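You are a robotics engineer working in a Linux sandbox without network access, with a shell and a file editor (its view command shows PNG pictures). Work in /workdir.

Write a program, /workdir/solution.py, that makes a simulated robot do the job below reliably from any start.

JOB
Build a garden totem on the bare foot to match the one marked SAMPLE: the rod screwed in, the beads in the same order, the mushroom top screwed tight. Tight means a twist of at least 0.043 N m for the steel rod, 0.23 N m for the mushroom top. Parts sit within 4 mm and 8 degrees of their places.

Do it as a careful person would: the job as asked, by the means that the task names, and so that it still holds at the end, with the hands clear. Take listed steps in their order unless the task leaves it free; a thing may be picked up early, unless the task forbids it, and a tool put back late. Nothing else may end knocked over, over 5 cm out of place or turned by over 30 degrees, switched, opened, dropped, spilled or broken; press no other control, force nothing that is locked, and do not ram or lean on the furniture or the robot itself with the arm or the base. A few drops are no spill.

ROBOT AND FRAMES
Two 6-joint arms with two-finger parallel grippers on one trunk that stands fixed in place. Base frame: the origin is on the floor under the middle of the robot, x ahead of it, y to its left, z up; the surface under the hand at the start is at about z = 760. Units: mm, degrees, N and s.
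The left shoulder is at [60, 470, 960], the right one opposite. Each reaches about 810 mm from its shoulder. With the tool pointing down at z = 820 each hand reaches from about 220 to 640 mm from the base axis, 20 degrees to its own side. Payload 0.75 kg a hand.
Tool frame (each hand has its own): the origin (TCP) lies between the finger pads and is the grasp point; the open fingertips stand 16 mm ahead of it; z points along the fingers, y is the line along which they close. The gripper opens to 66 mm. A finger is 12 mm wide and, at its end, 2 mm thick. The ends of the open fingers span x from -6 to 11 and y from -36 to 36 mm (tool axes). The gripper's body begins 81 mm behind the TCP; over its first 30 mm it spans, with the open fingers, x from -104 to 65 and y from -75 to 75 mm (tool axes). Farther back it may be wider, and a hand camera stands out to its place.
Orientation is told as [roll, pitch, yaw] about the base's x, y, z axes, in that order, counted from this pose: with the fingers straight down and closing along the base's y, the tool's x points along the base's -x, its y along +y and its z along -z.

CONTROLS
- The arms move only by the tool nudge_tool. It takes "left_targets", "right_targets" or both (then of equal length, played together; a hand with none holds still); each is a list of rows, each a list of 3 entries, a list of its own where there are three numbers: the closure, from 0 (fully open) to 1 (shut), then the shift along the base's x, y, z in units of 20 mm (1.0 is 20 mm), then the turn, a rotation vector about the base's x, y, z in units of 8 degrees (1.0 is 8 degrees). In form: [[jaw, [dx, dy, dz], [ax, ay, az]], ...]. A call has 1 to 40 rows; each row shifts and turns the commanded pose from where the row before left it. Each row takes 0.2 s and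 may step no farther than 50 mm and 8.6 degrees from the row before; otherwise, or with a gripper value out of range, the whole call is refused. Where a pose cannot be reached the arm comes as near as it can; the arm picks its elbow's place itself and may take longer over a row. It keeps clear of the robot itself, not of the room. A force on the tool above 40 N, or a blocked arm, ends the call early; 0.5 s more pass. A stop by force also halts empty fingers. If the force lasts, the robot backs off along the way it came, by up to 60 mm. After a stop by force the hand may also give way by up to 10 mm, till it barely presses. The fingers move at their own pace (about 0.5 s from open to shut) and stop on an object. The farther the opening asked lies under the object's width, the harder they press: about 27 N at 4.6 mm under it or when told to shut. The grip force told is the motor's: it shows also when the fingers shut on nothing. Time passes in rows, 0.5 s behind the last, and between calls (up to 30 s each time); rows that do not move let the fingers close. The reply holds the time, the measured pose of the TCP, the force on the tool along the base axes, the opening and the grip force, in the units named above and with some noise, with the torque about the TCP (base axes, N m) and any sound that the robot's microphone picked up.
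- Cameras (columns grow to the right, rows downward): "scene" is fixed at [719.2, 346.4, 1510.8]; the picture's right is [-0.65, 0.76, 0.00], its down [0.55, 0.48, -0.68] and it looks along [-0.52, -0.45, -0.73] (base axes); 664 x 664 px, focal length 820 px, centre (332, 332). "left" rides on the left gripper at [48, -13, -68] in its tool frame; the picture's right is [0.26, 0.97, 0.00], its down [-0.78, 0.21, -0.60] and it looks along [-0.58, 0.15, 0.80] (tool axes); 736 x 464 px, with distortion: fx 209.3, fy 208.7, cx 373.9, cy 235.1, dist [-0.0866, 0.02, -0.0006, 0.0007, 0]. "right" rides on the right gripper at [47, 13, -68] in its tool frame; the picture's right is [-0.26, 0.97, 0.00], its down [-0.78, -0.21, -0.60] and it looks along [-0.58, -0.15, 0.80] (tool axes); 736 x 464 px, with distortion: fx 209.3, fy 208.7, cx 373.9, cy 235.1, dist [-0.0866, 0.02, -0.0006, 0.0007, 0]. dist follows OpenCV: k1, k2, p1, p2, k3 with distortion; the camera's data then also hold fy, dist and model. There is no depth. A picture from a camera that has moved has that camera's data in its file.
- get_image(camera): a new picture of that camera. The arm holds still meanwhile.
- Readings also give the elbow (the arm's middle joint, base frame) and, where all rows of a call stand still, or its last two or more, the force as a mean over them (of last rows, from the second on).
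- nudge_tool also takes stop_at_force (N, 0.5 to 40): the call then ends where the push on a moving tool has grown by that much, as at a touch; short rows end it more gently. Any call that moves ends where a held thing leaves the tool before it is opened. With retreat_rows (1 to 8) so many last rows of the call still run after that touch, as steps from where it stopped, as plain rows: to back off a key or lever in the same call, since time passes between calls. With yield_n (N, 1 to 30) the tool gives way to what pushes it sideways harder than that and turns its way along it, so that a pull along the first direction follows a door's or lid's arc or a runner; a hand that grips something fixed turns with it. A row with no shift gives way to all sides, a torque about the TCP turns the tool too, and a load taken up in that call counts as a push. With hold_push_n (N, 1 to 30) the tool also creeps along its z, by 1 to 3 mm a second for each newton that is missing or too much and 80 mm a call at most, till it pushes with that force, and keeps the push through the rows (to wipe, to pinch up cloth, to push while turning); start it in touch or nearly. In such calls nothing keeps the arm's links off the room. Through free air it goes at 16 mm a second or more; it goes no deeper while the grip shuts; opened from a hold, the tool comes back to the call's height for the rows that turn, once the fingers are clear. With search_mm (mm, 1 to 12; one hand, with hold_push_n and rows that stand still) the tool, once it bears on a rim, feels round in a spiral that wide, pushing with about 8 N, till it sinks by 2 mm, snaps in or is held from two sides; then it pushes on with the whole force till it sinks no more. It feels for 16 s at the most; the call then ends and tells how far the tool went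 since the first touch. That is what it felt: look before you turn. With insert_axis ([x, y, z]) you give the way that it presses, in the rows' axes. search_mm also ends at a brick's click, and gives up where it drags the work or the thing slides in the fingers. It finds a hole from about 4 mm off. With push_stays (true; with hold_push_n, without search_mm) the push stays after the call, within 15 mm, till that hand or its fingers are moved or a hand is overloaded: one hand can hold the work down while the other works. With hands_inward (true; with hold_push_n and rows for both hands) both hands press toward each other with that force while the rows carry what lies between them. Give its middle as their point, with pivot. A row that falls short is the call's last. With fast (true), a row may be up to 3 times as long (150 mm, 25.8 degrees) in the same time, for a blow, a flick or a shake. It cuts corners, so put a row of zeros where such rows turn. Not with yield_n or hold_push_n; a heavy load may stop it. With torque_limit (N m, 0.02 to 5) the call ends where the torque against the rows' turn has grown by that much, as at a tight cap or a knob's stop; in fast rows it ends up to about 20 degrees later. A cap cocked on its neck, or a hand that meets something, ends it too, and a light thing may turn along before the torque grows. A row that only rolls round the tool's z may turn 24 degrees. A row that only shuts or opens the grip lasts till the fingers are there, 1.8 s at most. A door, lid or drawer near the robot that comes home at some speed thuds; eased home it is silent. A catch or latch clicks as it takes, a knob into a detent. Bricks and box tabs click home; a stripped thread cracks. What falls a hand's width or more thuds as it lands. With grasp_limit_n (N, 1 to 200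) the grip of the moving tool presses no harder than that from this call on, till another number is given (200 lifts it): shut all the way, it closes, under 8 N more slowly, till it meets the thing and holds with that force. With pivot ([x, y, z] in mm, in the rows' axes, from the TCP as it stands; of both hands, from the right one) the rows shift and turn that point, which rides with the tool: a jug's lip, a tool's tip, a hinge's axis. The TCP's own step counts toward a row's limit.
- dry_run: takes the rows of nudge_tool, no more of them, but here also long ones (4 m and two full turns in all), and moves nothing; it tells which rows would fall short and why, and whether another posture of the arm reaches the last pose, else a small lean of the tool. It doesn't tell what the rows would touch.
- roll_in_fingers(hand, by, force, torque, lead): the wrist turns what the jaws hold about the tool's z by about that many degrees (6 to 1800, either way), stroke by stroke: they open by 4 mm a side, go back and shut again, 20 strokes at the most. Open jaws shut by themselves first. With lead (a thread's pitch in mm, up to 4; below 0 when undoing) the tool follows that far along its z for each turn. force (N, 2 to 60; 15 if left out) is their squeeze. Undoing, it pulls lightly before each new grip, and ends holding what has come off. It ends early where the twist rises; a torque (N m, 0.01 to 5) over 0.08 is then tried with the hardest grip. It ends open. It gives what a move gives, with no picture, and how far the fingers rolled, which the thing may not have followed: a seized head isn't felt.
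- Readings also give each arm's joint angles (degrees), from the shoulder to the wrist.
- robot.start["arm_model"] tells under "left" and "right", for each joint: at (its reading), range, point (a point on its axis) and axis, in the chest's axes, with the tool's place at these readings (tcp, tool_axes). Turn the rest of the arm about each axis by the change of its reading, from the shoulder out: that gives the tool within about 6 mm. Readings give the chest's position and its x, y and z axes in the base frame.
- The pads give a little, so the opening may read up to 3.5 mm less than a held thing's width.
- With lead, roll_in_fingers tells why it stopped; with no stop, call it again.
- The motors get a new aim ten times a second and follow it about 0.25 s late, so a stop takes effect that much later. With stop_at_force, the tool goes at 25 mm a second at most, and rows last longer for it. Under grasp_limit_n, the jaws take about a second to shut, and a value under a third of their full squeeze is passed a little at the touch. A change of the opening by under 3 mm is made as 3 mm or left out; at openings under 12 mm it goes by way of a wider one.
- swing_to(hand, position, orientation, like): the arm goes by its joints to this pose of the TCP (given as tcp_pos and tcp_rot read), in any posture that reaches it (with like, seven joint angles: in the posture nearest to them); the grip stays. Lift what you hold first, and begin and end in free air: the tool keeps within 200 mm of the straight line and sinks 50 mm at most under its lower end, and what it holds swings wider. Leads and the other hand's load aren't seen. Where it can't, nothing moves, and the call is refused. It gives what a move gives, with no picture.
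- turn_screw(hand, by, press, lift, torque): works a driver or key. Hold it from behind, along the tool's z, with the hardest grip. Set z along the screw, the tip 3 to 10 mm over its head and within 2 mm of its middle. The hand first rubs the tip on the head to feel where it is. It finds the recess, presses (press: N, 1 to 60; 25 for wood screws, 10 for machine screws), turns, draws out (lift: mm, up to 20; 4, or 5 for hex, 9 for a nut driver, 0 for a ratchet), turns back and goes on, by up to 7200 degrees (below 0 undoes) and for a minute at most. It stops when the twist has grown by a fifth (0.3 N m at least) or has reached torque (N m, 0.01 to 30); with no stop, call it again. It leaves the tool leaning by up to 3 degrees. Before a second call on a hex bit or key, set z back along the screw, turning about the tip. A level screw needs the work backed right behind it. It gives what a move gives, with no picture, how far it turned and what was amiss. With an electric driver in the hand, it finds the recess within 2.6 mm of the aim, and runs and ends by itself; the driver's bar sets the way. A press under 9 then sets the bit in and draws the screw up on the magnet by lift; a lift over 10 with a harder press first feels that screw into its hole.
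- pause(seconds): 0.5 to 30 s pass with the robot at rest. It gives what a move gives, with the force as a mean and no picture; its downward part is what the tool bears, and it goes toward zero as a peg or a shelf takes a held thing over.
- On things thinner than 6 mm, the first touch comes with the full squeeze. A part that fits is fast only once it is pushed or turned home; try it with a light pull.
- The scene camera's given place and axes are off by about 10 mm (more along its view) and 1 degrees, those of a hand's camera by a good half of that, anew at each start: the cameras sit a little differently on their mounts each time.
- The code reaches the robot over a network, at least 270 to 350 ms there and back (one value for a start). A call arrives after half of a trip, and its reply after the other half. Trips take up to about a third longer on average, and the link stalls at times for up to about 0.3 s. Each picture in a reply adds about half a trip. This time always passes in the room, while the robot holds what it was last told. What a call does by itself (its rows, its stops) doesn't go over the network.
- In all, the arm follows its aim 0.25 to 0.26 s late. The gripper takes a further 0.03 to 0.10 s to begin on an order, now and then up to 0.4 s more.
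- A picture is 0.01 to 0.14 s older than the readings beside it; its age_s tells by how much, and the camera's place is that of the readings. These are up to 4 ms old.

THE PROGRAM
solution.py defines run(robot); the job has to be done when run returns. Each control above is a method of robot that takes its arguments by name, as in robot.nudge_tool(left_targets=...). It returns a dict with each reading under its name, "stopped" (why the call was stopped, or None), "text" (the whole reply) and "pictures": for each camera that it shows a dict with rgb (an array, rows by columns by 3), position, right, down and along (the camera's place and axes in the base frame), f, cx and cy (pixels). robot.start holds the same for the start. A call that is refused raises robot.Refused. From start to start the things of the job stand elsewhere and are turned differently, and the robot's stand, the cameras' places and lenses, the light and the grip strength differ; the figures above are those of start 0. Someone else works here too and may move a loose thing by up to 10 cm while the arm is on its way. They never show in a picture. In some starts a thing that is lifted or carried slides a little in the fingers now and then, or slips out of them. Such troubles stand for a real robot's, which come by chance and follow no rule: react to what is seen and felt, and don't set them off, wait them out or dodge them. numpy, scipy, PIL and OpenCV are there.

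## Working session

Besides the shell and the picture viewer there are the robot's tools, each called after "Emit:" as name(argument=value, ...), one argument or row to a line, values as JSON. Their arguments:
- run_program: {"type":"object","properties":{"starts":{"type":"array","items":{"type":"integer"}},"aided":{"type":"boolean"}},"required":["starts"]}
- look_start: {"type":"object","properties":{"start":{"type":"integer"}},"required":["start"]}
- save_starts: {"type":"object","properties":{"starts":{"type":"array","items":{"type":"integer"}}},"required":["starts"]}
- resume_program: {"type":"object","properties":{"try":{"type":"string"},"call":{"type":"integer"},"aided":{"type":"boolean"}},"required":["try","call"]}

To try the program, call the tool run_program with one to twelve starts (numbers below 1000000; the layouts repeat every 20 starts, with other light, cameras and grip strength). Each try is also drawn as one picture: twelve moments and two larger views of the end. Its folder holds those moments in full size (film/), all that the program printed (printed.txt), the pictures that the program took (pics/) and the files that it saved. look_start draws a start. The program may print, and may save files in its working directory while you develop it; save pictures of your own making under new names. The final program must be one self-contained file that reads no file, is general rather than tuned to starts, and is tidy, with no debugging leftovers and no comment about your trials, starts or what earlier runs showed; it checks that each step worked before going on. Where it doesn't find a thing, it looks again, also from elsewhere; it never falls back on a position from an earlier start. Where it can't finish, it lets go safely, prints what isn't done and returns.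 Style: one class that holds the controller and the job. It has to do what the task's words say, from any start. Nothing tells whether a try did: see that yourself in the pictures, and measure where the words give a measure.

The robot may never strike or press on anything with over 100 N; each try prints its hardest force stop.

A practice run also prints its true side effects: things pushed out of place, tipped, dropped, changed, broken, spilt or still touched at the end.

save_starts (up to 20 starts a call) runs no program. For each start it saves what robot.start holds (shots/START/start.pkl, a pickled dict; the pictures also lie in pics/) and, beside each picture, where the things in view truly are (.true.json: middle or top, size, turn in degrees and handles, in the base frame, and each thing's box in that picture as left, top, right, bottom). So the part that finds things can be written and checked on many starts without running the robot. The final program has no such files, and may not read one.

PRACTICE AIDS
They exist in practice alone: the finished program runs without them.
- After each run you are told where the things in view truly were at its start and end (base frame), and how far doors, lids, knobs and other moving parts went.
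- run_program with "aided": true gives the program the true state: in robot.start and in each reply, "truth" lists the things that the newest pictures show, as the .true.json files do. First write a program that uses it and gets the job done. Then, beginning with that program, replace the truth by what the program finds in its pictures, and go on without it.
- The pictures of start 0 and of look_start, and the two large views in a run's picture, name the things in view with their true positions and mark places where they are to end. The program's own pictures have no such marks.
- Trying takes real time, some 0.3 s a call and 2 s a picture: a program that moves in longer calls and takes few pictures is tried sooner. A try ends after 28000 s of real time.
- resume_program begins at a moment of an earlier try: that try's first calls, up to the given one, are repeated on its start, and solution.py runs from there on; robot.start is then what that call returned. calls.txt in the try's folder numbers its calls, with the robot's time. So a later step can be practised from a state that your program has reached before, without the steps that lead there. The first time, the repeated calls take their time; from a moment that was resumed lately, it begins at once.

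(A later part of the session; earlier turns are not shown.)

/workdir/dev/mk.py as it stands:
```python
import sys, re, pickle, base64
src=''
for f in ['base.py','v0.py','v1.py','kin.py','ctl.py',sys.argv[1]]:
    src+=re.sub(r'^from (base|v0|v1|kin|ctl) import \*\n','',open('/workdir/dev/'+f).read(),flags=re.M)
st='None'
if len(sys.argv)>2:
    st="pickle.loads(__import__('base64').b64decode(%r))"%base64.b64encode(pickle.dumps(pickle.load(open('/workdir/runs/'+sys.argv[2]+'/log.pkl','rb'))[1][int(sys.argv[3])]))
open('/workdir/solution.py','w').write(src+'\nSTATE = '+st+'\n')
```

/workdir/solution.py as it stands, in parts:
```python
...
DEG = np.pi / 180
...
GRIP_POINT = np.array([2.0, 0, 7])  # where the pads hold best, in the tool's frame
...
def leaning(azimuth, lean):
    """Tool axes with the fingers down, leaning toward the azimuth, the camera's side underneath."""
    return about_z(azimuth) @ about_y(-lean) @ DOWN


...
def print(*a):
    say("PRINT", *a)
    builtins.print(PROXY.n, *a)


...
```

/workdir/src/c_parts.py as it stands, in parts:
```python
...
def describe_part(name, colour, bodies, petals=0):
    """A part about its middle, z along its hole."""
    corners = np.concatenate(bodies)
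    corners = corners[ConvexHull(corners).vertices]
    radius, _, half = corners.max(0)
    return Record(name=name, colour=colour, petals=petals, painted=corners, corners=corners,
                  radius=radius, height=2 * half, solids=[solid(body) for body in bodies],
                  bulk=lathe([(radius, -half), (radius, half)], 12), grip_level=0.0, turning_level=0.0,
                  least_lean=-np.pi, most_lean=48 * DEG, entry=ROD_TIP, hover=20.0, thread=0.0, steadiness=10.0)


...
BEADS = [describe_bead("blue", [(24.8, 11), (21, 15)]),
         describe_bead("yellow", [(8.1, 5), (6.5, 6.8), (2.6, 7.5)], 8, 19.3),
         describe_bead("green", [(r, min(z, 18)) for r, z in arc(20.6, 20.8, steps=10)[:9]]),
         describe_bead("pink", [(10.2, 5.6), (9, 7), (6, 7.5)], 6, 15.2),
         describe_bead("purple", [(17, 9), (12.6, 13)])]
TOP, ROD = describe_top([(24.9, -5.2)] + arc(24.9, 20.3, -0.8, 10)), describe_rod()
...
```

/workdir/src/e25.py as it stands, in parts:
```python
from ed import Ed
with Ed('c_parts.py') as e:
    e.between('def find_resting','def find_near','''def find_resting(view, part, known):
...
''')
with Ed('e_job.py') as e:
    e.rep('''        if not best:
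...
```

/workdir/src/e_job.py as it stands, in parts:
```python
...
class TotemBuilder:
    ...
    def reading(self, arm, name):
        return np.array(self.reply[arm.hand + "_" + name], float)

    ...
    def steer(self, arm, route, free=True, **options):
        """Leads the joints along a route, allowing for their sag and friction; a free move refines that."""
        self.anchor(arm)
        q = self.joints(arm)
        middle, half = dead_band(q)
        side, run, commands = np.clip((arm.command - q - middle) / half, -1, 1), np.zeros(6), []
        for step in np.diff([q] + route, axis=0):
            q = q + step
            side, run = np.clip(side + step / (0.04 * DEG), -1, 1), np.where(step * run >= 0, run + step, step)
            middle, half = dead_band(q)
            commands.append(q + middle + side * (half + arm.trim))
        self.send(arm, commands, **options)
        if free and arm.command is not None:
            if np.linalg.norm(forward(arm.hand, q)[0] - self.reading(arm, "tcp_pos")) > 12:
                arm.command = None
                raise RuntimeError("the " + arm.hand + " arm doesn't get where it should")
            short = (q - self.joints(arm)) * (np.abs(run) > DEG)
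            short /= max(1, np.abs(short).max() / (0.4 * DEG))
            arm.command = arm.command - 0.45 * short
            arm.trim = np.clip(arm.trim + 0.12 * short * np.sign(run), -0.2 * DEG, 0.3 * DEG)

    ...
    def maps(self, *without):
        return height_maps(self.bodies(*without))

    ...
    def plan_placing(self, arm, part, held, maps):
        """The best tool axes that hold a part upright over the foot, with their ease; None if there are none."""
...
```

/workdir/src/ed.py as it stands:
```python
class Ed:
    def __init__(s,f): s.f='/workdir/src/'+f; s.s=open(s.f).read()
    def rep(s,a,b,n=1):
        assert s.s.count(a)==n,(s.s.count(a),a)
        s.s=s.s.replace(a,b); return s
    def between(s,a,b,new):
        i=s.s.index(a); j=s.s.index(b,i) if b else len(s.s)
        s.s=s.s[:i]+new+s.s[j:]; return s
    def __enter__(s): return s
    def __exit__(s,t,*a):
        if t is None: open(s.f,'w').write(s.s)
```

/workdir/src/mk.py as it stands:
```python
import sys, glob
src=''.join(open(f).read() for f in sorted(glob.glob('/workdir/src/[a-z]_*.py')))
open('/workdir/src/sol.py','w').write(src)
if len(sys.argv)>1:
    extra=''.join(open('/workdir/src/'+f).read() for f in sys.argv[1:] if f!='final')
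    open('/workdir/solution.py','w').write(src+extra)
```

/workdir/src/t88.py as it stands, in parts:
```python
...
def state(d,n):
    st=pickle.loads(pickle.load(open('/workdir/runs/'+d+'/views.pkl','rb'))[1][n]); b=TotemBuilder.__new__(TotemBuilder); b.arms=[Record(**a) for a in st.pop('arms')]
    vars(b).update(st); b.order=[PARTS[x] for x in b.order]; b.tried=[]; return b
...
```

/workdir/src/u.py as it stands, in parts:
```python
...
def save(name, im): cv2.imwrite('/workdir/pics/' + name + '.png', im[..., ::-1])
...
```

```bash
cd /workdir/src; cat > t89.py <<'E'
from t88 import *
import json
for d,ns in (('058_start476',(213,214,216,218)),('058_start479',(410,411,413,415))):
    print(d); print(*[l for l in open('/workdir/runs/'+d+'/calls.txt').read().split('\n') if l.split() and l.split()[0].isdigit() and ns[0]<=int(l.split()[0])<=ns[-1]],sep='\n')
b=state('058_start479',476); part=TOP; arm=b.arms[1]
for lean in (46,50,53):
    held=Record(place=GRIP_POINT-part.grip_level*leaning(0,lean*DEG)[2],axes=leaning(0,lean*DEG).T)
    for p in BEADS+[TOP]: p.most_lean=54*DEG
    print(lean,[(p.name[:2],(lambda r:r and round(r.ease,2))(b.plan_placing(arm,p,held,b.maps(*b.built)))) for p in BEADS+[TOP]])
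E
python3 t89.py
cat > e27.py <<'E'
from ed import Ed
with Ed('c_parts.py') as e: e.rep("most_lean=48 * DEG","most_lean=54 * DEG")
with Ed('e_job.py') as e: e.rep('self.reading(arm, "tcp_pos")) > 12:','self.reading(arm, "tcp_pos")) > 16:')
E
python3 e27.py; python3 mk.py final; cat > chk.py <<'E'
import ast,re,builtins
s=open('/workdir/solution.py').read(); t=ast.parse(s)
print('lines',s.count('\n'),'long',[i+1 for i,l in enumerate(s.split('\n')) if len(l)>120],'classes',[n.name for n in ast.walk(t) if isinstance(n,ast.ClassDef)])
print('words',re.findall(r'(?i)\b(open\(|truth|debug\w*|trial\w*|pickle|imwrite|TODO|earlier run\w*|start \d+)',s))
used={n.id for n in ast.walk(t) if isinstance(n,ast.Name) and isinstance(n.ctx,ast.Load)}|{n.attr for n in ast.walk(t) if isinstance(n,ast.Attribute)}
defs={n.name for n in ast.walk(t) if isinstance(n,(ast.FunctionDef,ast.ClassDef))}|{n.id for n in ast.walk(t) if isinstance(n,ast.Name) and isinstance(n.ctx,ast.Store)}|{(a.asname or a.name) for n in ast.walk(t) if isinstance(n,(ast.Import,ast.ImportFrom)) for a in n.names}
args={a.arg for n in ast.walk(t) if isinstance(n,ast.arguments) for a in n.args+n.kwonlyargs+[x for x in (n.vararg,n.kwarg) if x]}|{n.name for n in ast.walk(t) if isinstance(n,ast.ExceptHandler)}
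print('unused',sorted(defs-used)); print('undefined',sorted({n.id for n in ast.walk(t) if isinstance(n,ast.Name)}-defs-args-set(dir(builtins))))
E
python3 chk.py; mkdir -p keep/v059; cp [a-e]_*.py /workdir/solution.py keep/v059/
```

```text
058_start476
213 445.7 s get_image
214 448.5 s nudge_tool
215 449.5 s swing_to
216 451.3 s nudge_tool
217 453.0 s nudge_tool
218 453.3 s get_image
058_start479
410 856.7 s nudge_tool
411 862.2 s nudge_tool
412 863.4 s swing_to
413 865.1 s nudge_tool
414 867.0 s nudge_tool
415 867.3 s get_image
46 [('bl', np.float64(0.87)), ('ye', np.float64(0.91)), ('gr', np.float64(0.97)), ('pi', np.float64(0.92)), ('pu', np.float64(0.97)), ('mu', np.float64(0.99))]
50 [('bl', np.float64(0.71)), ('ye', np.float64(0.73)), ('gr', np.float64(0.84)), ('pi', np.float64(0.88)), ('pu', np.float64(0.97)), ('mu', np.float64(0.99))]
53 [('bl', np.float64(0.61)), ('ye', np.float64(0.6)), ('gr', np.float64(0.71)), ('pi', np.float64(0.75)), ('pu', np.float64(0.85)), ('mu', np.float64(0.98))]
lines 1785 long [] classes ['TotemBuilder']
words []
unused ['_', '__init__']
undefined []
```

```bash
cd /workdir/src; python3 mk.py final; python3 chk.py; cmp /workdir/solution.py keep/v059/solution.py && echo same; ls /workdir; ls /workdir/src/keep
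```

```text
lines 1785 long [] classes ['TotemBuilder']
words []
unused ['_', '__init__']
undefined []
same
dev
pics
runs
shots
solution.py
src
start0
a_head.py
b_cam.py
c_parts.py
d_room.py
e_job.py
pre_e10
v037
v043
v047
v059
```

Emit:
run_program(
  starts=[1030,1031,1032,1033,1034,1035,1036,1037,1038,1039],
)

```text
start 1030: the program ran to its end; ended at 779 s after 444 calls; force stops 0; side effects: none; picture: runs/059_start1030/film.png
truly, at the start (base frame, mm): blue bead middle [306.0, -134.0, 785.0], turned 2.0 degrees; yellow bead middle [425.0, 201.0, 773.0], turned 107.0 degrees; green bead middle [470.0, -150.0, 788.0], turned -137.0 degrees; pink bead middle [267.0, 134.0, 773.0], turned 167.0 degrees; purple bead middle [416.0, 123.0, 783.0], turned -10.0 degrees; steel rod middle [415.0, -135.0, 842.0], turned -90.0 degrees; mushroom top middle [298.0, -27.0, 790.0], turned -89.0 degrees; sample totem middle [457.0, -235.0, 866.0], turned -90.0 degrees; bare totem foot middle [425.0, -50.0, 785.0], turned -90.0 degrees; totem board middle [395.0, -50.0, 780.0], turned -90.0 degrees; painted plate middle [699.0, -118.0, 771.0], turned -90.0 degrees
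truly, at the end (base frame, mm): blue bead middle [426.0, -50.0, 815.0], turned 16.0 degrees; yellow bead middle [426.0, -49.0, 838.0], turned -8.0 degrees; green bead middle [425.0, -49.0, 863.0], turned -56.0 degrees; pink bead middle [425.0, -49.0, 889.0], turned -41.0 degrees; purple bead middle [426.0, -50.0, 909.0], turned -17.0 degrees; steel rod middle [425.0, -50.0, 862.0], turned -90.0 degrees; mushroom top middle [425.0, -50.0, 942.0], turned 160.0 degrees; sample totem middle [457.0, -235.0, 866.0], turned -90.0 degrees
truly, parts that move: phone side button slides from 0 (shut) to 1 (open) mm: -0 at the start, -0 to -0 on the way, -0 at the end

start 1031: the program ran to its end; ended at 989 s after 486 calls; force stops 0; side effects: none; picture: runs/059_start1031/film.png
truly, at the start (base frame, mm): blue bead middle [376.0, -123.0, 783.0], turned 149.0 degrees; yellow bead middle [515.0, 275.0, 768.0], turned 118.0 degrees; green bead middle [408.0, -205.0, 788.0], turned -89.0 degrees; pink bead middle [436.0, 148.0, 778.0], turned 105.0 degrees; purple bead middle [439.0, 23.0, 783.0], turned 107.0 degrees; steel rod middle [515.0, -85.0, 842.0], turned -90.0 degrees; mushroom top middle [540.0, 128.0, 790.0], turned -49.0 degrees; sample totem middle [557.0, -185.0, 866.0], turned -90.0 degrees; totem board middle [495.0, 0.0, 780.0], turned -90.0 degrees; bare totem foot middle [525.0, 0.0, 785.0], turned -90.0 degrees
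truly, at the end (base frame, mm): blue bead middle [527.0, 1.0, 815.0], turned -151.0 degrees; yellow bead middle [526.0, 1.0, 838.0], turned -16.0 degrees; green bead middle [525.0, 1.0, 863.0], turned -174.0 degrees; pink bead middle [526.0, 2.0, 889.0], turned 176.0 degrees; purple bead middle [526.0, 2.0, 909.0], turned 65.0 degrees; mushroom top middle [526.0, 1.0, 942.0], turned -167.0 degrees

start 1032: the program ran to its end; ended at 659 s after 372 calls; force stops 0; side effects: none; picture: runs/059_start1032/film.png
truly, at the start (base frame, mm): blue bead middle [323.0, 215.0, 782.0], turned 130.0 degrees; yellow bead middle [344.0, 96.0, 778.0], turned 158.0 degrees; green bead middle [351.0, -105.0, 788.0], turned -94.0 degrees; pink bead middle [559.0, 347.0, 774.0], turned -3.0 degrees; purple bead middle [430.0, -81.0, 783.0], turned -153.0 degrees; steel rod middle [465.0, 15.0, 842.0], turned -90.0 degrees; mushroom top middle [518.0, 209.0, 790.0], turned 74.0 degrees; sample totem middle [507.0, -85.0, 866.0], turned -90.0 degrees; totem board middle [445.0, 100.0, 780.0], turned -90.0 degrees; bare totem foot middle [475.0, 100.0, 785.0], turned -90.0 degrees
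truly, at the end (base frame, mm): blue bead middle [476.0, 100.0, 815.0], turned -115.0 degrees; yellow bead middle [474.0, 100.0, 838.0], turned 173.0 degrees; green bead middle [475.0, 99.0, 863.0], turned -68.0 degrees; pink bead middle [475.0, 100.0, 889.0], turned -97.0 degrees; purple bead middle [475.0, 100.0, 909.0], turned -139.0 degrees; mushroom top middle [475.0, 100.0, 942.0], turned -5.0 degrees

start 1033: the program ran to its end; ended at 1298 s after 664 calls; force stops 0; side effects: none; picture: runs/059_start1033/film.png
truly, at the start (base frame, mm): blue bead middle [520.0, -38.0, 785.0], turned 10.0 degrees; yellow bead middle [451.0, 124.0, 768.0], turned 1.0 degrees; green bead middle [511.0, -130.0, 788.0], turned 46.0 degrees; pink bead middle [417.0, -93.0, 776.0], turned 41.0 degrees; purple bead middle [584.0, -288.0, 773.0], turned 37.0 degrees; steel rod middle [672.0, -156.0, 842.0], turned -45.0 degrees; mushroom top middle [346.0, 50.0, 780.0], turned -104.0 degrees; phone middle [619.0, 242.0, 765.0], turned -81.0 degrees; bare totem foot middle [619.0, -88.0, 785.0], turned -45.0 degrees; totem board middle [598.0, -110.0, 780.0], turned -45.0 degrees
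truly, at the end (base frame, mm): blue bead middle [620.0, -89.0, 815.0], turned 51.0 degrees; yellow bead middle [621.0, -88.0, 838.0], turned -100.0 degrees; green bead middle [619.0, -88.0, 863.0], turned 111.0 degrees; pink bead middle [620.0, -89.0, 889.0], turned -119.0 degrees; purple bead middle [620.0, -88.0, 909.0], turned 98.0 degrees; steel rod middle [620.0, -88.0, 862.0], turned -36.0 degrees; mushroom top middle [620.0, -88.0, 942.0], turned -167.0 degrees
Trouble: stopped in row 5 (right hand): the held thing left the tool; the commanded pose is now the measured one

start 1034: the program ran to its end; ended at 915 s after 479 calls; force stops 0; side effects: none; picture: runs/059_start1034/film.png
truly, at the start (base frame, mm): blue bead middle [372.0, -32.0, 781.0], turned 61.0 degrees; yellow bead middle [373.0, 318.0, 768.0], turned -120.0 degrees; green bead middle [463.0, -209.0, 778.0], turned 92.0 degrees; pink bead middle [437.0, 138.0, 778.0], turned -8.0 degrees; purple bead middle [404.0, -162.0, 783.0], turned 52.0 degrees; steel rod middle [515.0, -35.0, 842.0], turned -90.0 degrees; mushroom top middle [530.0, 200.0, 790.0], turned 168.0 degrees; totem board middle [495.0, 50.0, 780.0], turned -90.0 degrees; bare totem foot middle [525.0, 50.0, 785.0], turned -90.0 degrees; sample totem middle [557.0, -135.0, 866.0], turned -90.0 degrees
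truly, at the end (base frame, mm): blue bead middle [525.0, 49.0, 815.0], turned 163.0 degrees; yellow bead middle [524.0, 49.0, 838.0], turned 96.0 degrees; green bead middle [526.0, 49.0, 863.0], turned 1.0 degrees; pink bead middle [525.0, 49.0, 889.0], turned 21.0 degrees; purple bead middle [525.0, 49.0, 909.0], turned 69.0 degrees; mushroom top middle [525.0, 49.0, 942.0], turned 34.0 degrees

start 1035: the program ran to its end; ended at 786 s after 452 calls; force stops 0; side effects: none; picture: runs/059_start1035/film.png
truly, at the start (base frame, mm): blue bead middle [270.0, -115.0, 781.0], turned 17.0 degrees; yellow bead middle [418.0, 150.0, 778.0], turned 135.0 degrees; green bead middle [477.0, -33.0, 788.0], turned -153.0 degrees; pink bead middle [465.0, 260.0, 778.0], turned 30.0 degrees; purple bead middle [498.0, 128.0, 783.0], turned 85.0 degrees; steel rod middle [415.0, -35.0, 842.0], turned -90.0 degrees; mushroom top middle [309.0, 10.0, 790.0], turned -51.0 degrees; sample totem middle [457.0, -135.0, 866.0], turned -90.0 degrees; bare totem foot middle [425.0, 50.0, 785.0], turned -90.0 degrees; totem board middle [395.0, 50.0, 780.0], turned -90.0 degrees; painted plate middle [699.0, -17.0, 771.0], turned -90.0 degrees
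truly, at the end (base frame, mm): blue bead middle [424.0, 50.0, 815.0], turned 99.0 degrees; yellow bead middle [425.0, 49.0, 838.0], turned 143.0 degrees; green bead middle [426.0, 50.0, 863.0], turned -177.0 degrees; pink bead middle [426.0, 50.0, 889.0], turned 13.0 degrees; purple bead middle [426.0, 49.0, 909.0], turned 138.0 degrees; mushroom top middle [425.0, 49.0, 942.0], turned -115.0 degrees

start 1036: the program ran to its end; ended at 918 s after 479 calls; force stops 0; side effects: none; picture: runs/059_start1036/film.png
truly, at the start (base frame, mm): blue bead middle [392.0, -211.0, 775.0], turned 66.0 degrees; yellow bead middle [591.0, -32.0, 778.0], turned -83.0 degrees; green bead middle [401.0, -43.0, 788.0], turned -156.0 degrees; pink bead middle [432.0, 75.0, 778.0], turned 106.0 degrees; purple bead middle [353.0, 85.0, 773.0], turned 170.0 degrees; steel rod middle [515.0, -35.0, 842.0], turned -90.0 degrees; mushroom top middle [542.0, 201.0, 790.0], turned 13.0 degrees; sample totem middle [557.0, -135.0, 866.0], turned -90.0 degrees; totem board middle [495.0, 50.0, 780.0], turned -90.0 degrees; bare totem foot middle [525.0, 50.0, 785.0], turned -90.0 degrees
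truly, at the end (base frame, mm): blue bead middle [525.0, 51.0, 815.0], turned -148.0 degrees; yellow bead middle [525.0, 50.0, 838.0], turned -35.0 degrees; green bead middle [525.0, 51.0, 863.0], turned -119.0 degrees; pink bead middle [525.0, 51.0, 889.0], turned 88.0 degrees; purple bead middle [526.0, 51.0, 909.0], turned 128.0 degrees; mushroom top middle [526.0, 51.0, 942.0], turned -63.0 degrees
Trouble: stopped in row 6 (left hand): the held thing left the tool; the commanded pose is now the measured one

start 1037: the program ran to its end; ended at 886 s after 472 calls; force stops 0; side effects: none; picture: runs/059_start1037/film.png
truly, at the start (base frame, mm): blue bead middle [380.0, -9.0, 785.0], turned -143.0 degrees; yellow bead middle [561.0, 151.0, 776.0], turned -71.0 degrees; green bead middle [370.0, -108.0, 788.0], turned -104.0 degrees; pink bead middle [340.0, 303.0, 773.0], turned 85.0 degrees; purple bead middle [366.0, 98.0, 783.0], turned 127.0 degrees; steel rod middle [465.0, -35.0, 842.0], turned -90.0 degrees; mushroom top middle [436.0, 251.0, 790.0], turned -152.0 degrees; sample totem middle [507.0, -135.0, 866.0], turned -90.0 degrees; bare totem foot middle [475.0, 50.0, 785.0], turned -90.0 degrees; totem board middle [445.0, 50.0, 780.0], turned -90.0 degrees
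truly, at the end (base frame, mm): blue bead middle [477.0, 51.0, 815.0], turned -161.0 degrees; yellow bead middle [475.0, 51.0, 838.0], turned -68.0 degrees; green bead middle [476.0, 52.0, 863.0], turned -88.0 degrees; pink bead middle [476.0, 51.0, 889.0], turned -38.0 degrees; purple bead middle [476.0, 52.0, 909.0], turned 133.0 degrees; mushroom top middle [476.0, 51.0, 942.0], turned 145.0 degrees

start 1038: the program ran to its end; ended at 941 s after 512 calls; force stops 0; side effects: none; picture: runs/059_start1038/film.png
truly, at the start (base frame, mm): blue bead middle [295.0, -80.0, 785.0], turned 80.0 degrees; yellow bead middle [365.0, 55.0, 778.0], turned 179.0 degrees; green bead middle [474.0, -141.0, 788.0], turned 85.0 degrees; pink bead middle [349.0, 211.0, 768.0], turned -41.0 degrees; purple bead middle [264.0, 96.0, 773.0], turned 149.0 degrees; steel rod middle [415.0, -135.0, 842.0], turned -90.0 degrees; mushroom top middle [566.0, 131.0, 781.0], turned -69.0 degrees; bare totem foot middle [425.0, -50.0, 785.0], turned -90.0 degrees; totem board middle [395.0, -50.0, 780.0], turned -90.0 degrees; sample totem middle [457.0, -235.0, 866.0], turned -90.0 degrees; phone middle [659.0, 183.0, 765.0], turned -126.0 degrees
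truly, at the end (base frame, mm): blue bead middle [425.0, -50.0, 815.0], turned 69.0 degrees; yellow bead middle [425.0, -49.0, 838.0], turned 169.0 degrees; green bead middle [425.0, -50.0, 863.0], turned -179.0 degrees; pink bead middle [426.0, -49.0, 889.0], turned -3.0 degrees; purple bead middle [425.0, -50.0, 909.0], turned -162.0 degrees; steel rod middle [425.0, -50.0, 862.0], turned -114.0 degrees; mushroom top middle [425.0, -50.0, 942.0], turned -164.0 degrees; sample totem middle [457.0, -235.0, 866.0], turned -90.0 degrees
truly, parts that move: phone side button slides from 0 (shut) to 1 (open) mm: -0 at the start, -0 to -0 on the way, -0 at the end
Trouble: stopped in row 1 (left hand): the held thing left the tool; the commanded pose is now the measured one

start 1039: the program ran to its end; ended at 1258 s after 642 calls; force stops 0; side effects: none; picture: runs/059_start1039/film.png
truly, at the start (base frame, mm): blue bead middle [614.0, -295.0, 782.0], turned -63.0 degrees; yellow bead middle [544.0, -25.0, 778.0], turned -71.0 degrees; green bead middle [528.0, -163.0, 788.0], turned -105.0 degrees; pink bead middle [333.0, 26.0, 768.0], turned -122.0 degrees; purple bead middle [443.0, -141.0, 773.0], turned -92.0 degrees; steel rod middle [672.0, -156.0, 842.0], turned -45.0 degrees; mushroom top middle [480.0, 77.0, 790.0], turned 172.0 degrees; totem board middle [598.0, -110.0, 780.0], turned -45.0 degrees; bare totem foot middle [619.0, -88.0, 785.0], turned -45.0 degrees; phone middle [619.0, 242.0, 765.0], turned -81.0 degrees; sample totem middle [772.0, -197.0, 866.0], turned -45.0 degrees
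truly, at the end (base frame, mm): blue bead middle [620.0, -87.0, 815.0], turned 54.0 degrees; yellow bead middle [622.0, -86.0, 838.0], turned -86.0 degrees; green bead middle [621.0, -86.0, 863.0], turned -146.0 degrees; pink bead middle [620.0, -87.0, 889.0], turned 161.0 degrees; purple bead middle [620.0, -87.0, 909.0], turned -99.0 degrees; steel rod middle [621.0, -87.0, 862.0], turned -37.0 degrees; mushroom top middle [621.0, -87.0, 942.0], turned 81.0 degrees
```

```bash
cd /workdir/runs; for s in 1030 1031 1032 1033 1034 1035 1036 1037 1038 1039; do echo "== $s"; cat 059_start$s/printed.txt; done; ls 059_start1033 059_start1033/film; tail -30 059_start1033/calls.txt
```

```text
== 1030
== 1031
== 1032
== 1033
Trouble: stopped in row 5 (right hand): the held thing left the tool; the commanded pose is now the measured one
== 1034
== 1035
== 1036
Trouble: stopped in row 6 (left hand): the held thing left the tool; the commanded pose is now the measured one
== 1037
== 1038
Trouble: stopped in row 1 (left hand): the held thing left the tool; the commanded pose is now the measured one
== 1039
059_start1033:
calls.txt
film
film.png
pics
printed.txt
solution.py

059_start1033/film:
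00_0s.png
01_50s.png
02_84s.png
03_135s.png
04_195s.png
05_309s.png
06_436s.png
07_638s.png
08_750s.png
09_930s.png
10_1088s.png
11_1298s.png
635 1226.3 s nudge_tool
636 1228.3 s nudge_tool
637 1231.7 s nudge_tool
638 1233.1 s nudge_tool
639 1236.5 s nudge_tool
640 1238.6 s nudge_tool
641 1242.0 s nudge_tool
642 1243.4 s nudge_tool
643 1246.8 s nudge_tool
644 1248.8 s nudge_tool
645 1252.3 s nudge_tool
646 1253.7 s nudge_tool
647 1259.5 s nudge_tool
648 1261.5 s nudge_tool
649 1264.9 s nudge_tool
650 1266.3 s nudge_tool
651 1271.6 s nudge_tool
652 1273.4 s nudge_tool
653 1274.4 s swing_to
654 1277.4 s nudge_tool
655 1278.6 s nudge_tool
656 1280.0 s nudge_tool
657 1282.4 s nudge_tool
658 1283.6 s nudge_tool
659 1284.6 s swing_to
660 1286.2 s nudge_tool
661 1288.6 s nudge_tool
662 1292.4 s nudge_tool
663 1292.7 s get_image
664 1298.2 s nudge_tool
```

View /workdir/runs/059_start1033/film.png

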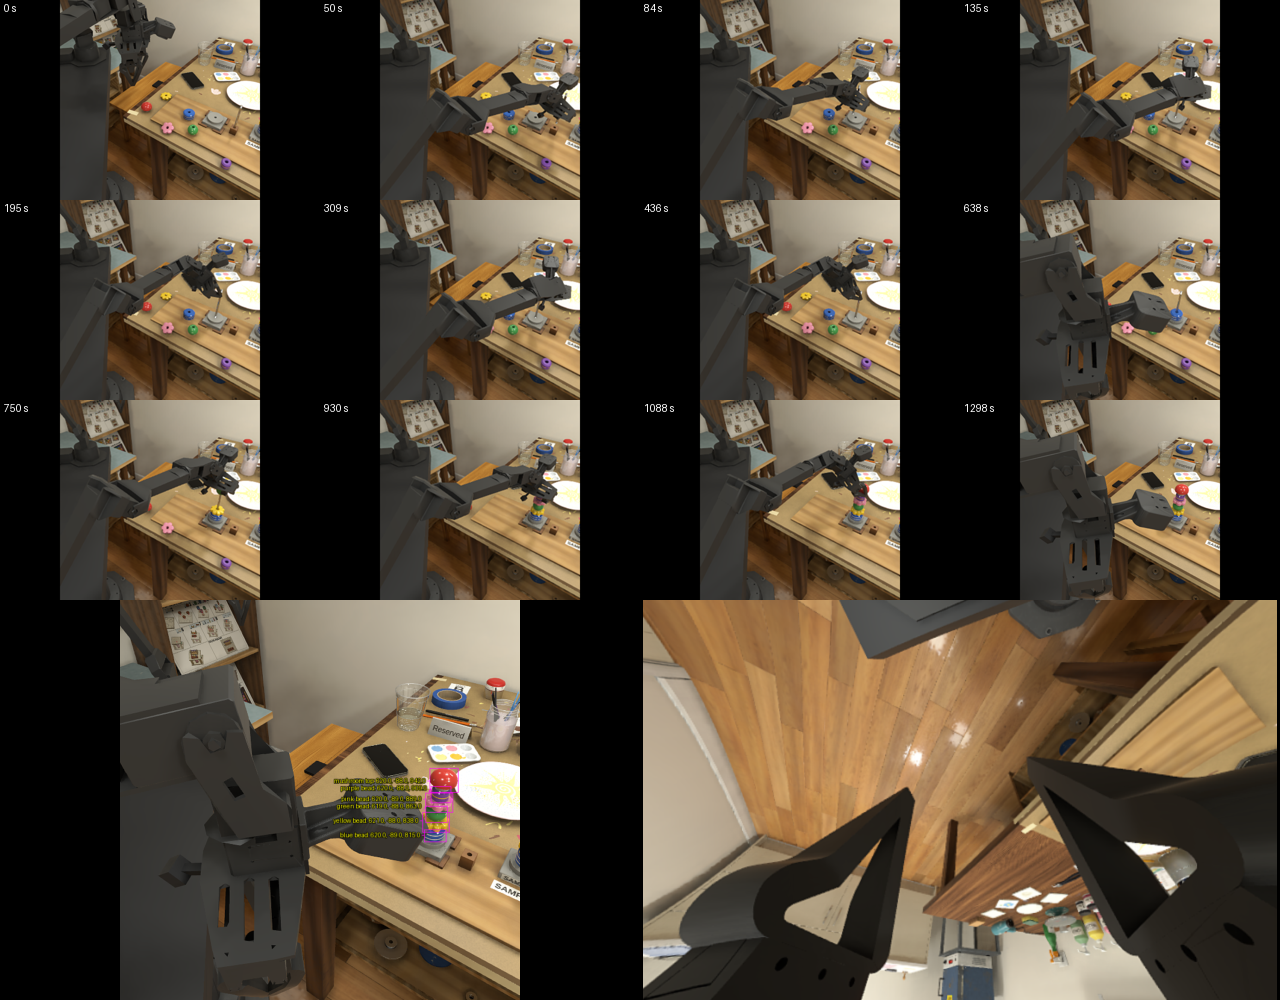

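Emit:
run_program(
  starts=[1040,1041,1042,1043,1044,1045,1046,1047,1048,1049],
)

```text
start 1040: the program ran to its end; ended at 924 s after 472 calls; force stops 0; side effects: none; picture: runs/060_start1040/film.png
truly, at the start (base frame, mm): blue bead middle [305.0, -56.0, 785.0], turned 60.0 degrees; yellow bead middle [306.0, -153.0, 778.0], turned -118.0 degrees; green bead middle [484.0, -146.0, 788.0], turned -23.0 degrees; pink bead middle [303.0, 231.0, 768.0], turned 177.0 degrees; purple bead middle [450.0, 66.0, 783.0], turned -89.0 degrees; steel rod middle [415.0, -135.0, 842.0], turned -90.0 degrees; mushroom top middle [369.0, 152.0, 790.0], turned -52.0 degrees; sample totem middle [457.0, -235.0, 866.0], turned -90.0 degrees; bare totem foot middle [425.0, -50.0, 785.0], turned -90.0 degrees; totem board middle [395.0, -50.0, 780.0], turned -90.0 degrees; phone middle [659.0, 183.0, 765.0], turned -126.0 degrees
truly, at the end (base frame, mm): blue bead middle [424.0, -48.0, 815.0], turned 72.0 degrees; yellow bead middle [423.0, -49.0, 838.0], turned -74.0 degrees; green bead middle [423.0, -48.0, 863.0], turned 90.0 degrees; pink bead middle [423.0, -48.0, 889.0], turned 72.0 degrees; purple bead middle [423.0, -49.0, 909.0], turned -97.0 degrees; mushroom top middle [424.0, -49.0, 942.0], turned -67.0 degrees; sample totem middle [457.0, -235.0, 866.0], turned -90.0 degrees
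Trouble: stopped in row 5 (left hand): the held thing left the tool; the commanded pose is now the measured one

start 1041: the program ran to its end; ended at 676 s after 398 calls; force stops 0; side effects: none; picture: runs/060_start1041/film.png
truly, at the start (base frame, mm): blue bead middle [348.0, 12.0, 785.0], turned 70.0 degrees; yellow bead middle [464.0, 265.0, 778.0], turned 45.0 degrees; green bead middle [318.0, -141.0, 780.0], turned 175.0 degrees; pink bead middle [526.0, 380.0, 768.0], turned -165.0 degrees; purple bead middle [312.0, 212.0, 777.0], turned 86.0 degrees; steel rod middle [465.0, 15.0, 842.0], turned -90.0 degrees; mushroom top middle [383.0, 100.0, 790.0], turned -101.0 degrees; sample totem middle [507.0, -85.0, 866.0], turned -90.0 degrees; totem board middle [445.0, 100.0, 780.0], turned -90.0 degrees; bare totem foot middle [475.0, 100.0, 785.0], turned -90.0 degrees
truly, at the end (base frame, mm): blue bead middle [475.0, 100.0, 815.0], turned 101.0 degrees; yellow bead middle [475.0, 100.0, 838.0], turned 31.0 degrees; green bead middle [475.0, 99.0, 863.0], turned -129.0 degrees; pink bead middle [475.0, 99.0, 889.0], turned -146.0 degrees; purple bead middle [475.0, 99.0, 909.0], turned 9.0 degrees; mushroom top middle [475.0, 99.0, 942.0], turned -156.0 degrees

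start 1042: the program ran to its end; ended at 729 s after 398 calls; force stops 0; side effects: none; picture: runs/060_start1042/film.png
truly, at the start (base frame, mm): blue bead middle [262.0, 85.0, 785.0], turned 23.0 degrees; yellow bead middle [254.0, 208.0, 778.0], turned 34.0 degrees; green bead middle [256.0, -92.0, 788.0], turned -90.0 degrees; pink bead middle [348.0, 326.0, 778.0], turned 165.0 degrees; purple bead middle [413.0, 9.0, 783.0], turned -170.0 degrees; steel rod middle [365.0, 15.0, 842.0], turned -90.0 degrees; mushroom top middle [453.0, 183.0, 790.0], turned 75.0 degrees; sample totem middle [407.0, -85.0, 866.0], turned -90.0 degrees; bare totem foot middle [375.0, 100.0, 785.0], turned -90.0 degrees; totem board middle [345.0, 100.0, 780.0], turned -90.0 degrees; painted plate middle [649.0, 32.0, 771.0], turned -90.0 degrees
truly, at the end (base frame, mm): blue bead middle [375.0, 100.0, 815.0], turned 60.0 degrees; yellow bead middle [376.0, 99.0, 838.0], turned 22.0 degrees; green bead middle [376.0, 100.0, 863.0], turned -32.0 degrees; pink bead middle [376.0, 100.0, 889.0], turned 142.0 degrees; purple bead middle [376.0, 100.0, 909.0], turned 174.0 degrees; mushroom top middle [375.0, 100.0, 942.0], turned -40.0 degrees; dusty tile middle [555.0, -550.0, 763.0], turned -104.0 degrees

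start 1043: the program ran to its end; ended at 707 s after 383 calls; force stops 0; side effects: none; picture: runs/060_start1043/film.png
truly, at the start (base frame, mm): blue bead middle [265.0, -36.0, 780.0], turned 18.0 degrees; yellow bead middle [497.0, 324.0, 768.0], turned -156.0 degrees; green bead middle [460.0, -55.0, 788.0], turned 160.0 degrees; pink bead middle [349.0, 273.0, 778.0], turned -24.0 degrees; purple bead middle [380.0, 132.0, 783.0], turned -90.0 degrees; steel rod middle [415.0, -35.0, 842.0], turned -90.0 degrees; mushroom top middle [379.0, 194.0, 790.0], turned -93.0 degrees; sample totem middle [457.0, -135.0, 866.0], turned -90.0 degrees; bare totem foot middle [425.0, 50.0, 785.0], turned -90.0 degrees; totem board middle [395.0, 50.0, 780.0], turned -90.0 degrees; phone middle [659.0, 283.0, 765.0], turned -126.0 degrees
truly, at the end (base frame, mm): blue bead middle [424.0, 48.0, 815.0], turned 128.0 degrees; yellow bead middle [425.0, 49.0, 838.0], turned 96.0 degrees; green bead middle [426.0, 49.0, 863.0], turned -168.0 degrees; pink bead middle [426.0, 49.0, 889.0], turned -36.0 degrees; purple bead middle [426.0, 49.0, 909.0], turned -52.0 degrees; mushroom top middle [425.0, 49.0, 942.0], turned 166.0 degrees

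start 1044: the program ran to its end; ended at 957 s after 450 calls; force stops 0; side effects: none; picture: runs/060_start1044/film.png
truly, at the start (base frame, mm): blue bead middle [380.0, -115.0, 785.0], turned -90.0 degrees; yellow bead middle [547.0, 184.0, 778.0], turned -47.0 degrees; green bead middle [317.0, 58.0, 780.0], turned 138.0 degrees; pink bead middle [384.0, 275.0, 768.0], turned -115.0 degrees; purple bead middle [374.0, -44.0, 783.0], turned 72.0 degrees; steel rod middle [465.0, -85.0, 842.0], turned -90.0 degrees; mushroom top middle [396.0, 98.0, 790.0], turned -19.0 degrees; sample totem middle [507.0, -185.0, 866.0], turned -90.0 degrees; bare totem foot middle [475.0, 0.0, 785.0], turned -90.0 degrees; totem board middle [445.0, 0.0, 780.0], turned -90.0 degrees
truly, at the end (base frame, mm): blue bead middle [476.0, 1.0, 815.0], turned -72.0 degrees; yellow bead middle [476.0, 1.0, 838.0], turned -63.0 degrees; green bead middle [476.0, 1.0, 863.0], turned 123.0 degrees; pink bead middle [476.0, 0.0, 889.0], turned 98.0 degrees; purple bead middle [476.0, 0.0, 909.0], turned 75.0 degrees; mushroom top middle [476.0, 0.0, 942.0], turned -71.0 degrees

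start 1045: the program ran to its end; ended at 943 s after 462 calls; force stops 0; side effects: none; picture: runs/060_start1045/film.png
truly, at the start (base frame, mm): blue bead middle [314.0, -138.0, 780.0], turned -167.0 degrees; yellow bead middle [549.0, 191.0, 778.0], turned -170.0 degrees; green bead middle [420.0, -188.0, 788.0], turned -76.0 degrees; pink bead middle [417.0, 248.0, 774.0], turned -22.0 degrees; purple bead middle [346.0, 105.0, 783.0], turned 134.0 degrees; steel rod middle [465.0, -85.0, 842.0], turned -90.0 degrees; mushroom top middle [365.0, -43.0, 790.0], turned -147.0 degrees; sample totem middle [507.0, -185.0, 866.0], turned -90.0 degrees; bare totem foot middle [475.0, 0.0, 785.0], turned -90.0 degrees; totem board middle [445.0, 0.0, 780.0], turned -90.0 degrees
truly, at the end (base frame, mm): blue bead middle [476.0, 1.0, 815.0], turned -119.0 degrees; yellow bead middle [477.0, 1.0, 838.0], turned 172.0 degrees; green bead middle [477.0, 1.0, 863.0], turned -16.0 degrees; pink bead middle [476.0, 1.0, 889.0], turned -124.0 degrees; purple bead middle [476.0, 1.0, 909.0], turned 122.0 degrees; mushroom top middle [476.0, 1.0, 942.0], turned 78.0 degrees

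start 1046: the program ran to its end; ended at 739 s after 412 calls; force stops 0; side effects: none; picture: runs/060_start1046/film.png
truly, at the start (base frame, mm): blue bead middle [306.0, -317.0, 785.0], turned -117.0 degrees; yellow bead middle [308.0, 71.0, 768.0], turned 58.0 degrees; green bead middle [321.0, -419.0, 788.0], turned 47.0 degrees; pink bead middle [271.0, -199.0, 778.0], turned -116.0 degrees; purple bead middle [249.0, -8.0, 783.0], turned 154.0 degrees; steel rod middle [365.0, -285.0, 842.0], turned -90.0 degrees; mushroom top middle [378.0, -118.0, 790.0], turned 85.0 degrees; sample totem middle [407.0, -385.0, 866.0], turned -90.0 degrees; bare totem foot middle [375.0, -200.0, 785.0], turned -90.0 degrees; totem board middle [345.0, -200.0, 780.0], turned -90.0 degrees; phone middle [609.0, 33.0, 765.0], turned -126.0 degrees
truly, at the end (base frame, mm): blue bead middle [376.0, -200.0, 815.0], turned -90.0 degrees; yellow bead middle [376.0, -200.0, 838.0], turned 20.0 degrees; green bead middle [375.0, -199.0, 863.0], turned 111.0 degrees; pink bead middle [375.0, -200.0, 889.0], turned -118.0 degrees; purple bead middle [376.0, -200.0, 909.0], turned 126.0 degrees; steel rod middle [376.0, -200.0, 862.0], turned 8.0 degrees; mushroom top middle [376.0, -200.0, 942.0], turned -22.0 degrees; sample totem middle [407.0, -384.0, 866.0], turned -90.0 degrees; bare totem foot middle [376.0, -200.0, 785.0], turned -89.0 degrees; totem board middle [345.0, -199.0, 780.0], turned -90.0 degrees
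truly, parts that move: phone side button slides from 0 (shut) to 1 (open) mm: -0 at the start, -0 to -0 on the way, -0 at the end

start 1047: the program ran to its end; ended at 973 s after 496 calls; force stops 0; side effects: none; picture: runs/060_start1047/film.png
truly, at the start (base frame, mm): blue bead middle [402.0, -65.0, 785.0], turned -94.0 degrees; yellow bead middle [555.0, 155.0, 778.0], turned -90.0 degrees; green bead middle [416.0, 46.0, 788.0], turned -88.0 degrees; pink bead middle [550.0, 341.0, 768.0], turned 26.0 degrees; purple bead middle [399.0, 156.0, 783.0], turned -176.0 degrees; steel rod middle [515.0, -35.0, 842.0], turned -90.0 degrees; mushroom top middle [475.0, 146.0, 790.0], turned -84.0 degrees; sample totem middle [557.0, -135.0, 866.0], turned -90.0 degrees; totem board middle [495.0, 50.0, 780.0], turned -90.0 degrees; bare totem foot middle [525.0, 50.0, 785.0], turned -90.0 degrees; phone middle [759.0, 283.0, 765.0], turned -126.0 degrees
truly, at the end (base frame, mm): blue bead middle [525.0, 51.0, 815.0], turned -80.0 degrees; yellow bead middle [526.0, 50.0, 838.0], turned -116.0 degrees; green bead middle [527.0, 50.0, 863.0], turned -78.0 degrees; pink bead middle [526.0, 51.0, 889.0], turned 30.0 degrees; purple bead middle [526.0, 51.0, 909.0], turned 154.0 degrees; mushroom top middle [526.0, 50.0, 942.0], turned 175.0 degrees

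start 1048: the program ran to its end; ended at 775 s after 411 calls; force stops 0; side effects: none; picture: runs/060_start1048/film.png
truly, at the start (base frame, mm): blue bead middle [314.0, 73.0, 785.0], turned -24.0 degrees; yellow bead middle [424.0, 65.0, 778.0], turned 66.0 degrees; green bead middle [296.0, -96.0, 788.0], turned 5.0 degrees; pink bead middle [408.0, 145.0, 778.0], turned 88.0 degrees; purple bead middle [486.0, 134.0, 783.0], turned 172.0 degrees; steel rod middle [415.0, -135.0, 842.0], turned -90.0 degrees; mushroom top middle [293.0, -7.0, 790.0], turned -123.0 degrees; sample totem middle [457.0, -235.0, 866.0], turned -90.0 degrees; bare totem foot middle [425.0, -50.0, 785.0], turned -90.0 degrees; totem board middle [395.0, -50.0, 780.0], turned -90.0 degrees; painted plate middle [699.0, -118.0, 771.0], turned -90.0 degrees
truly, at the end (base frame, mm): blue bead middle [425.0, -50.0, 815.0], turned -32.0 degrees; yellow bead middle [426.0, -50.0, 838.0], turned 62.0 degrees; green bead middle [426.0, -50.0, 863.0], turned -4.0 degrees; pink bead middle [425.0, -50.0, 889.0], turned 111.0 degrees; purple bead middle [425.0, -50.0, 909.0], turned 161.0 degrees; steel rod middle [425.0, -50.0, 862.0], turned -100.0 degrees; mushroom top middle [425.0, -50.0, 942.0], turned 126.0 degrees; sample totem middle [457.0, -235.0, 866.0], turned -90.0 degrees
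truly, parts that move: phone side button slides from 0 (shut) to 1 (open) mm: -0 at the start, -0 to -0 on the way, -0 at the end

start 1049: the program ran to its end; ended at 945 s after 485 calls; force stops 0; side effects: none; picture: runs/060_start1049/film.png
truly, at the start (base frame, mm): blue bead middle [439.0, -23.0, 785.0], turned -19.0 degrees; yellow bead middle [375.0, 160.0, 775.0], turned -100.0 degrees; green bead middle [468.0, -123.0, 788.0], turned 126.0 degrees; pink bead middle [507.0, 176.0, 778.0], turned -101.0 degrees; purple bead middle [362.0, -134.0, 773.0], turned 143.0 degrees; steel rod middle [515.0, -35.0, 842.0], turned -90.0 degrees; mushroom top middle [439.0, 70.0, 790.0], turned 1.0 degrees; sample totem middle [557.0, -135.0, 866.0], turned -90.0 degrees; totem board middle [495.0, 50.0, 780.0], turned -90.0 degrees; bare totem foot middle [525.0, 50.0, 785.0], turned -90.0 degrees
truly, at the end (base frame, mm): blue bead middle [525.0, 51.0, 815.0], turned -50.0 degrees; yellow bead middle [526.0, 50.0, 838.0], turned -1.0 degrees; green bead middle [527.0, 50.0, 863.0], turned 137.0 degrees; pink bead middle [526.0, 50.0, 889.0], turned -106.0 degrees; purple bead middle [525.0, 51.0, 909.0], turned -163.0 degrees; mushroom top middle [526.0, 50.0, 942.0], turned -94.0 degrees
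```

```bash
cd /workdir/runs; for s in 1040 1041 1042 1043 1044 1045 1046 1047 1048 1049; do echo "== $s: $(cat 060_start$s/printed.txt)"; cmp 060_start$s/solution.py /workdir/solution.py; done; cd /workdir/src; python3 chk.py; python3 - <<'E'
from PIL import Image, ImageDraw
import glob
ims=[]
for r in ('059','060'):
    for d in sorted(glob.glob(f'/workdir/runs/{r}_start*')):
        f=sorted(glob.glob(d+'/film/*.png'))[-1]
        im=Image.open(f).convert('RGB').resize((400,400))
        ImageDraw.Draw(im).text((5,5),d[-4:],fill=(255,255,0))
        ims.append(im)
for k in (0,1):
    S=Image.new('RGB',(2000,800))
    for i,im in enumerate(ims[10*k:10*k+10]):
        S.paste(im,(400*(i%5),400*(i//5)))
    S.save(f'/workdir/pics/final_ends_{k}.png')
E
```

```text
== 1040: Trouble: stopped in row 5 (left hand): the held thing left the tool; the commanded pose is now the measured one
== 1041: 
== 1042: 
== 1043: 
== 1044: 
== 1045: 
== 1046: 
== 1047: 
== 1048: 
== 1049: 
lines 1785 long [] classes ['TotemBuilder']
words []
unused ['_', '__init__']
undefined []
```

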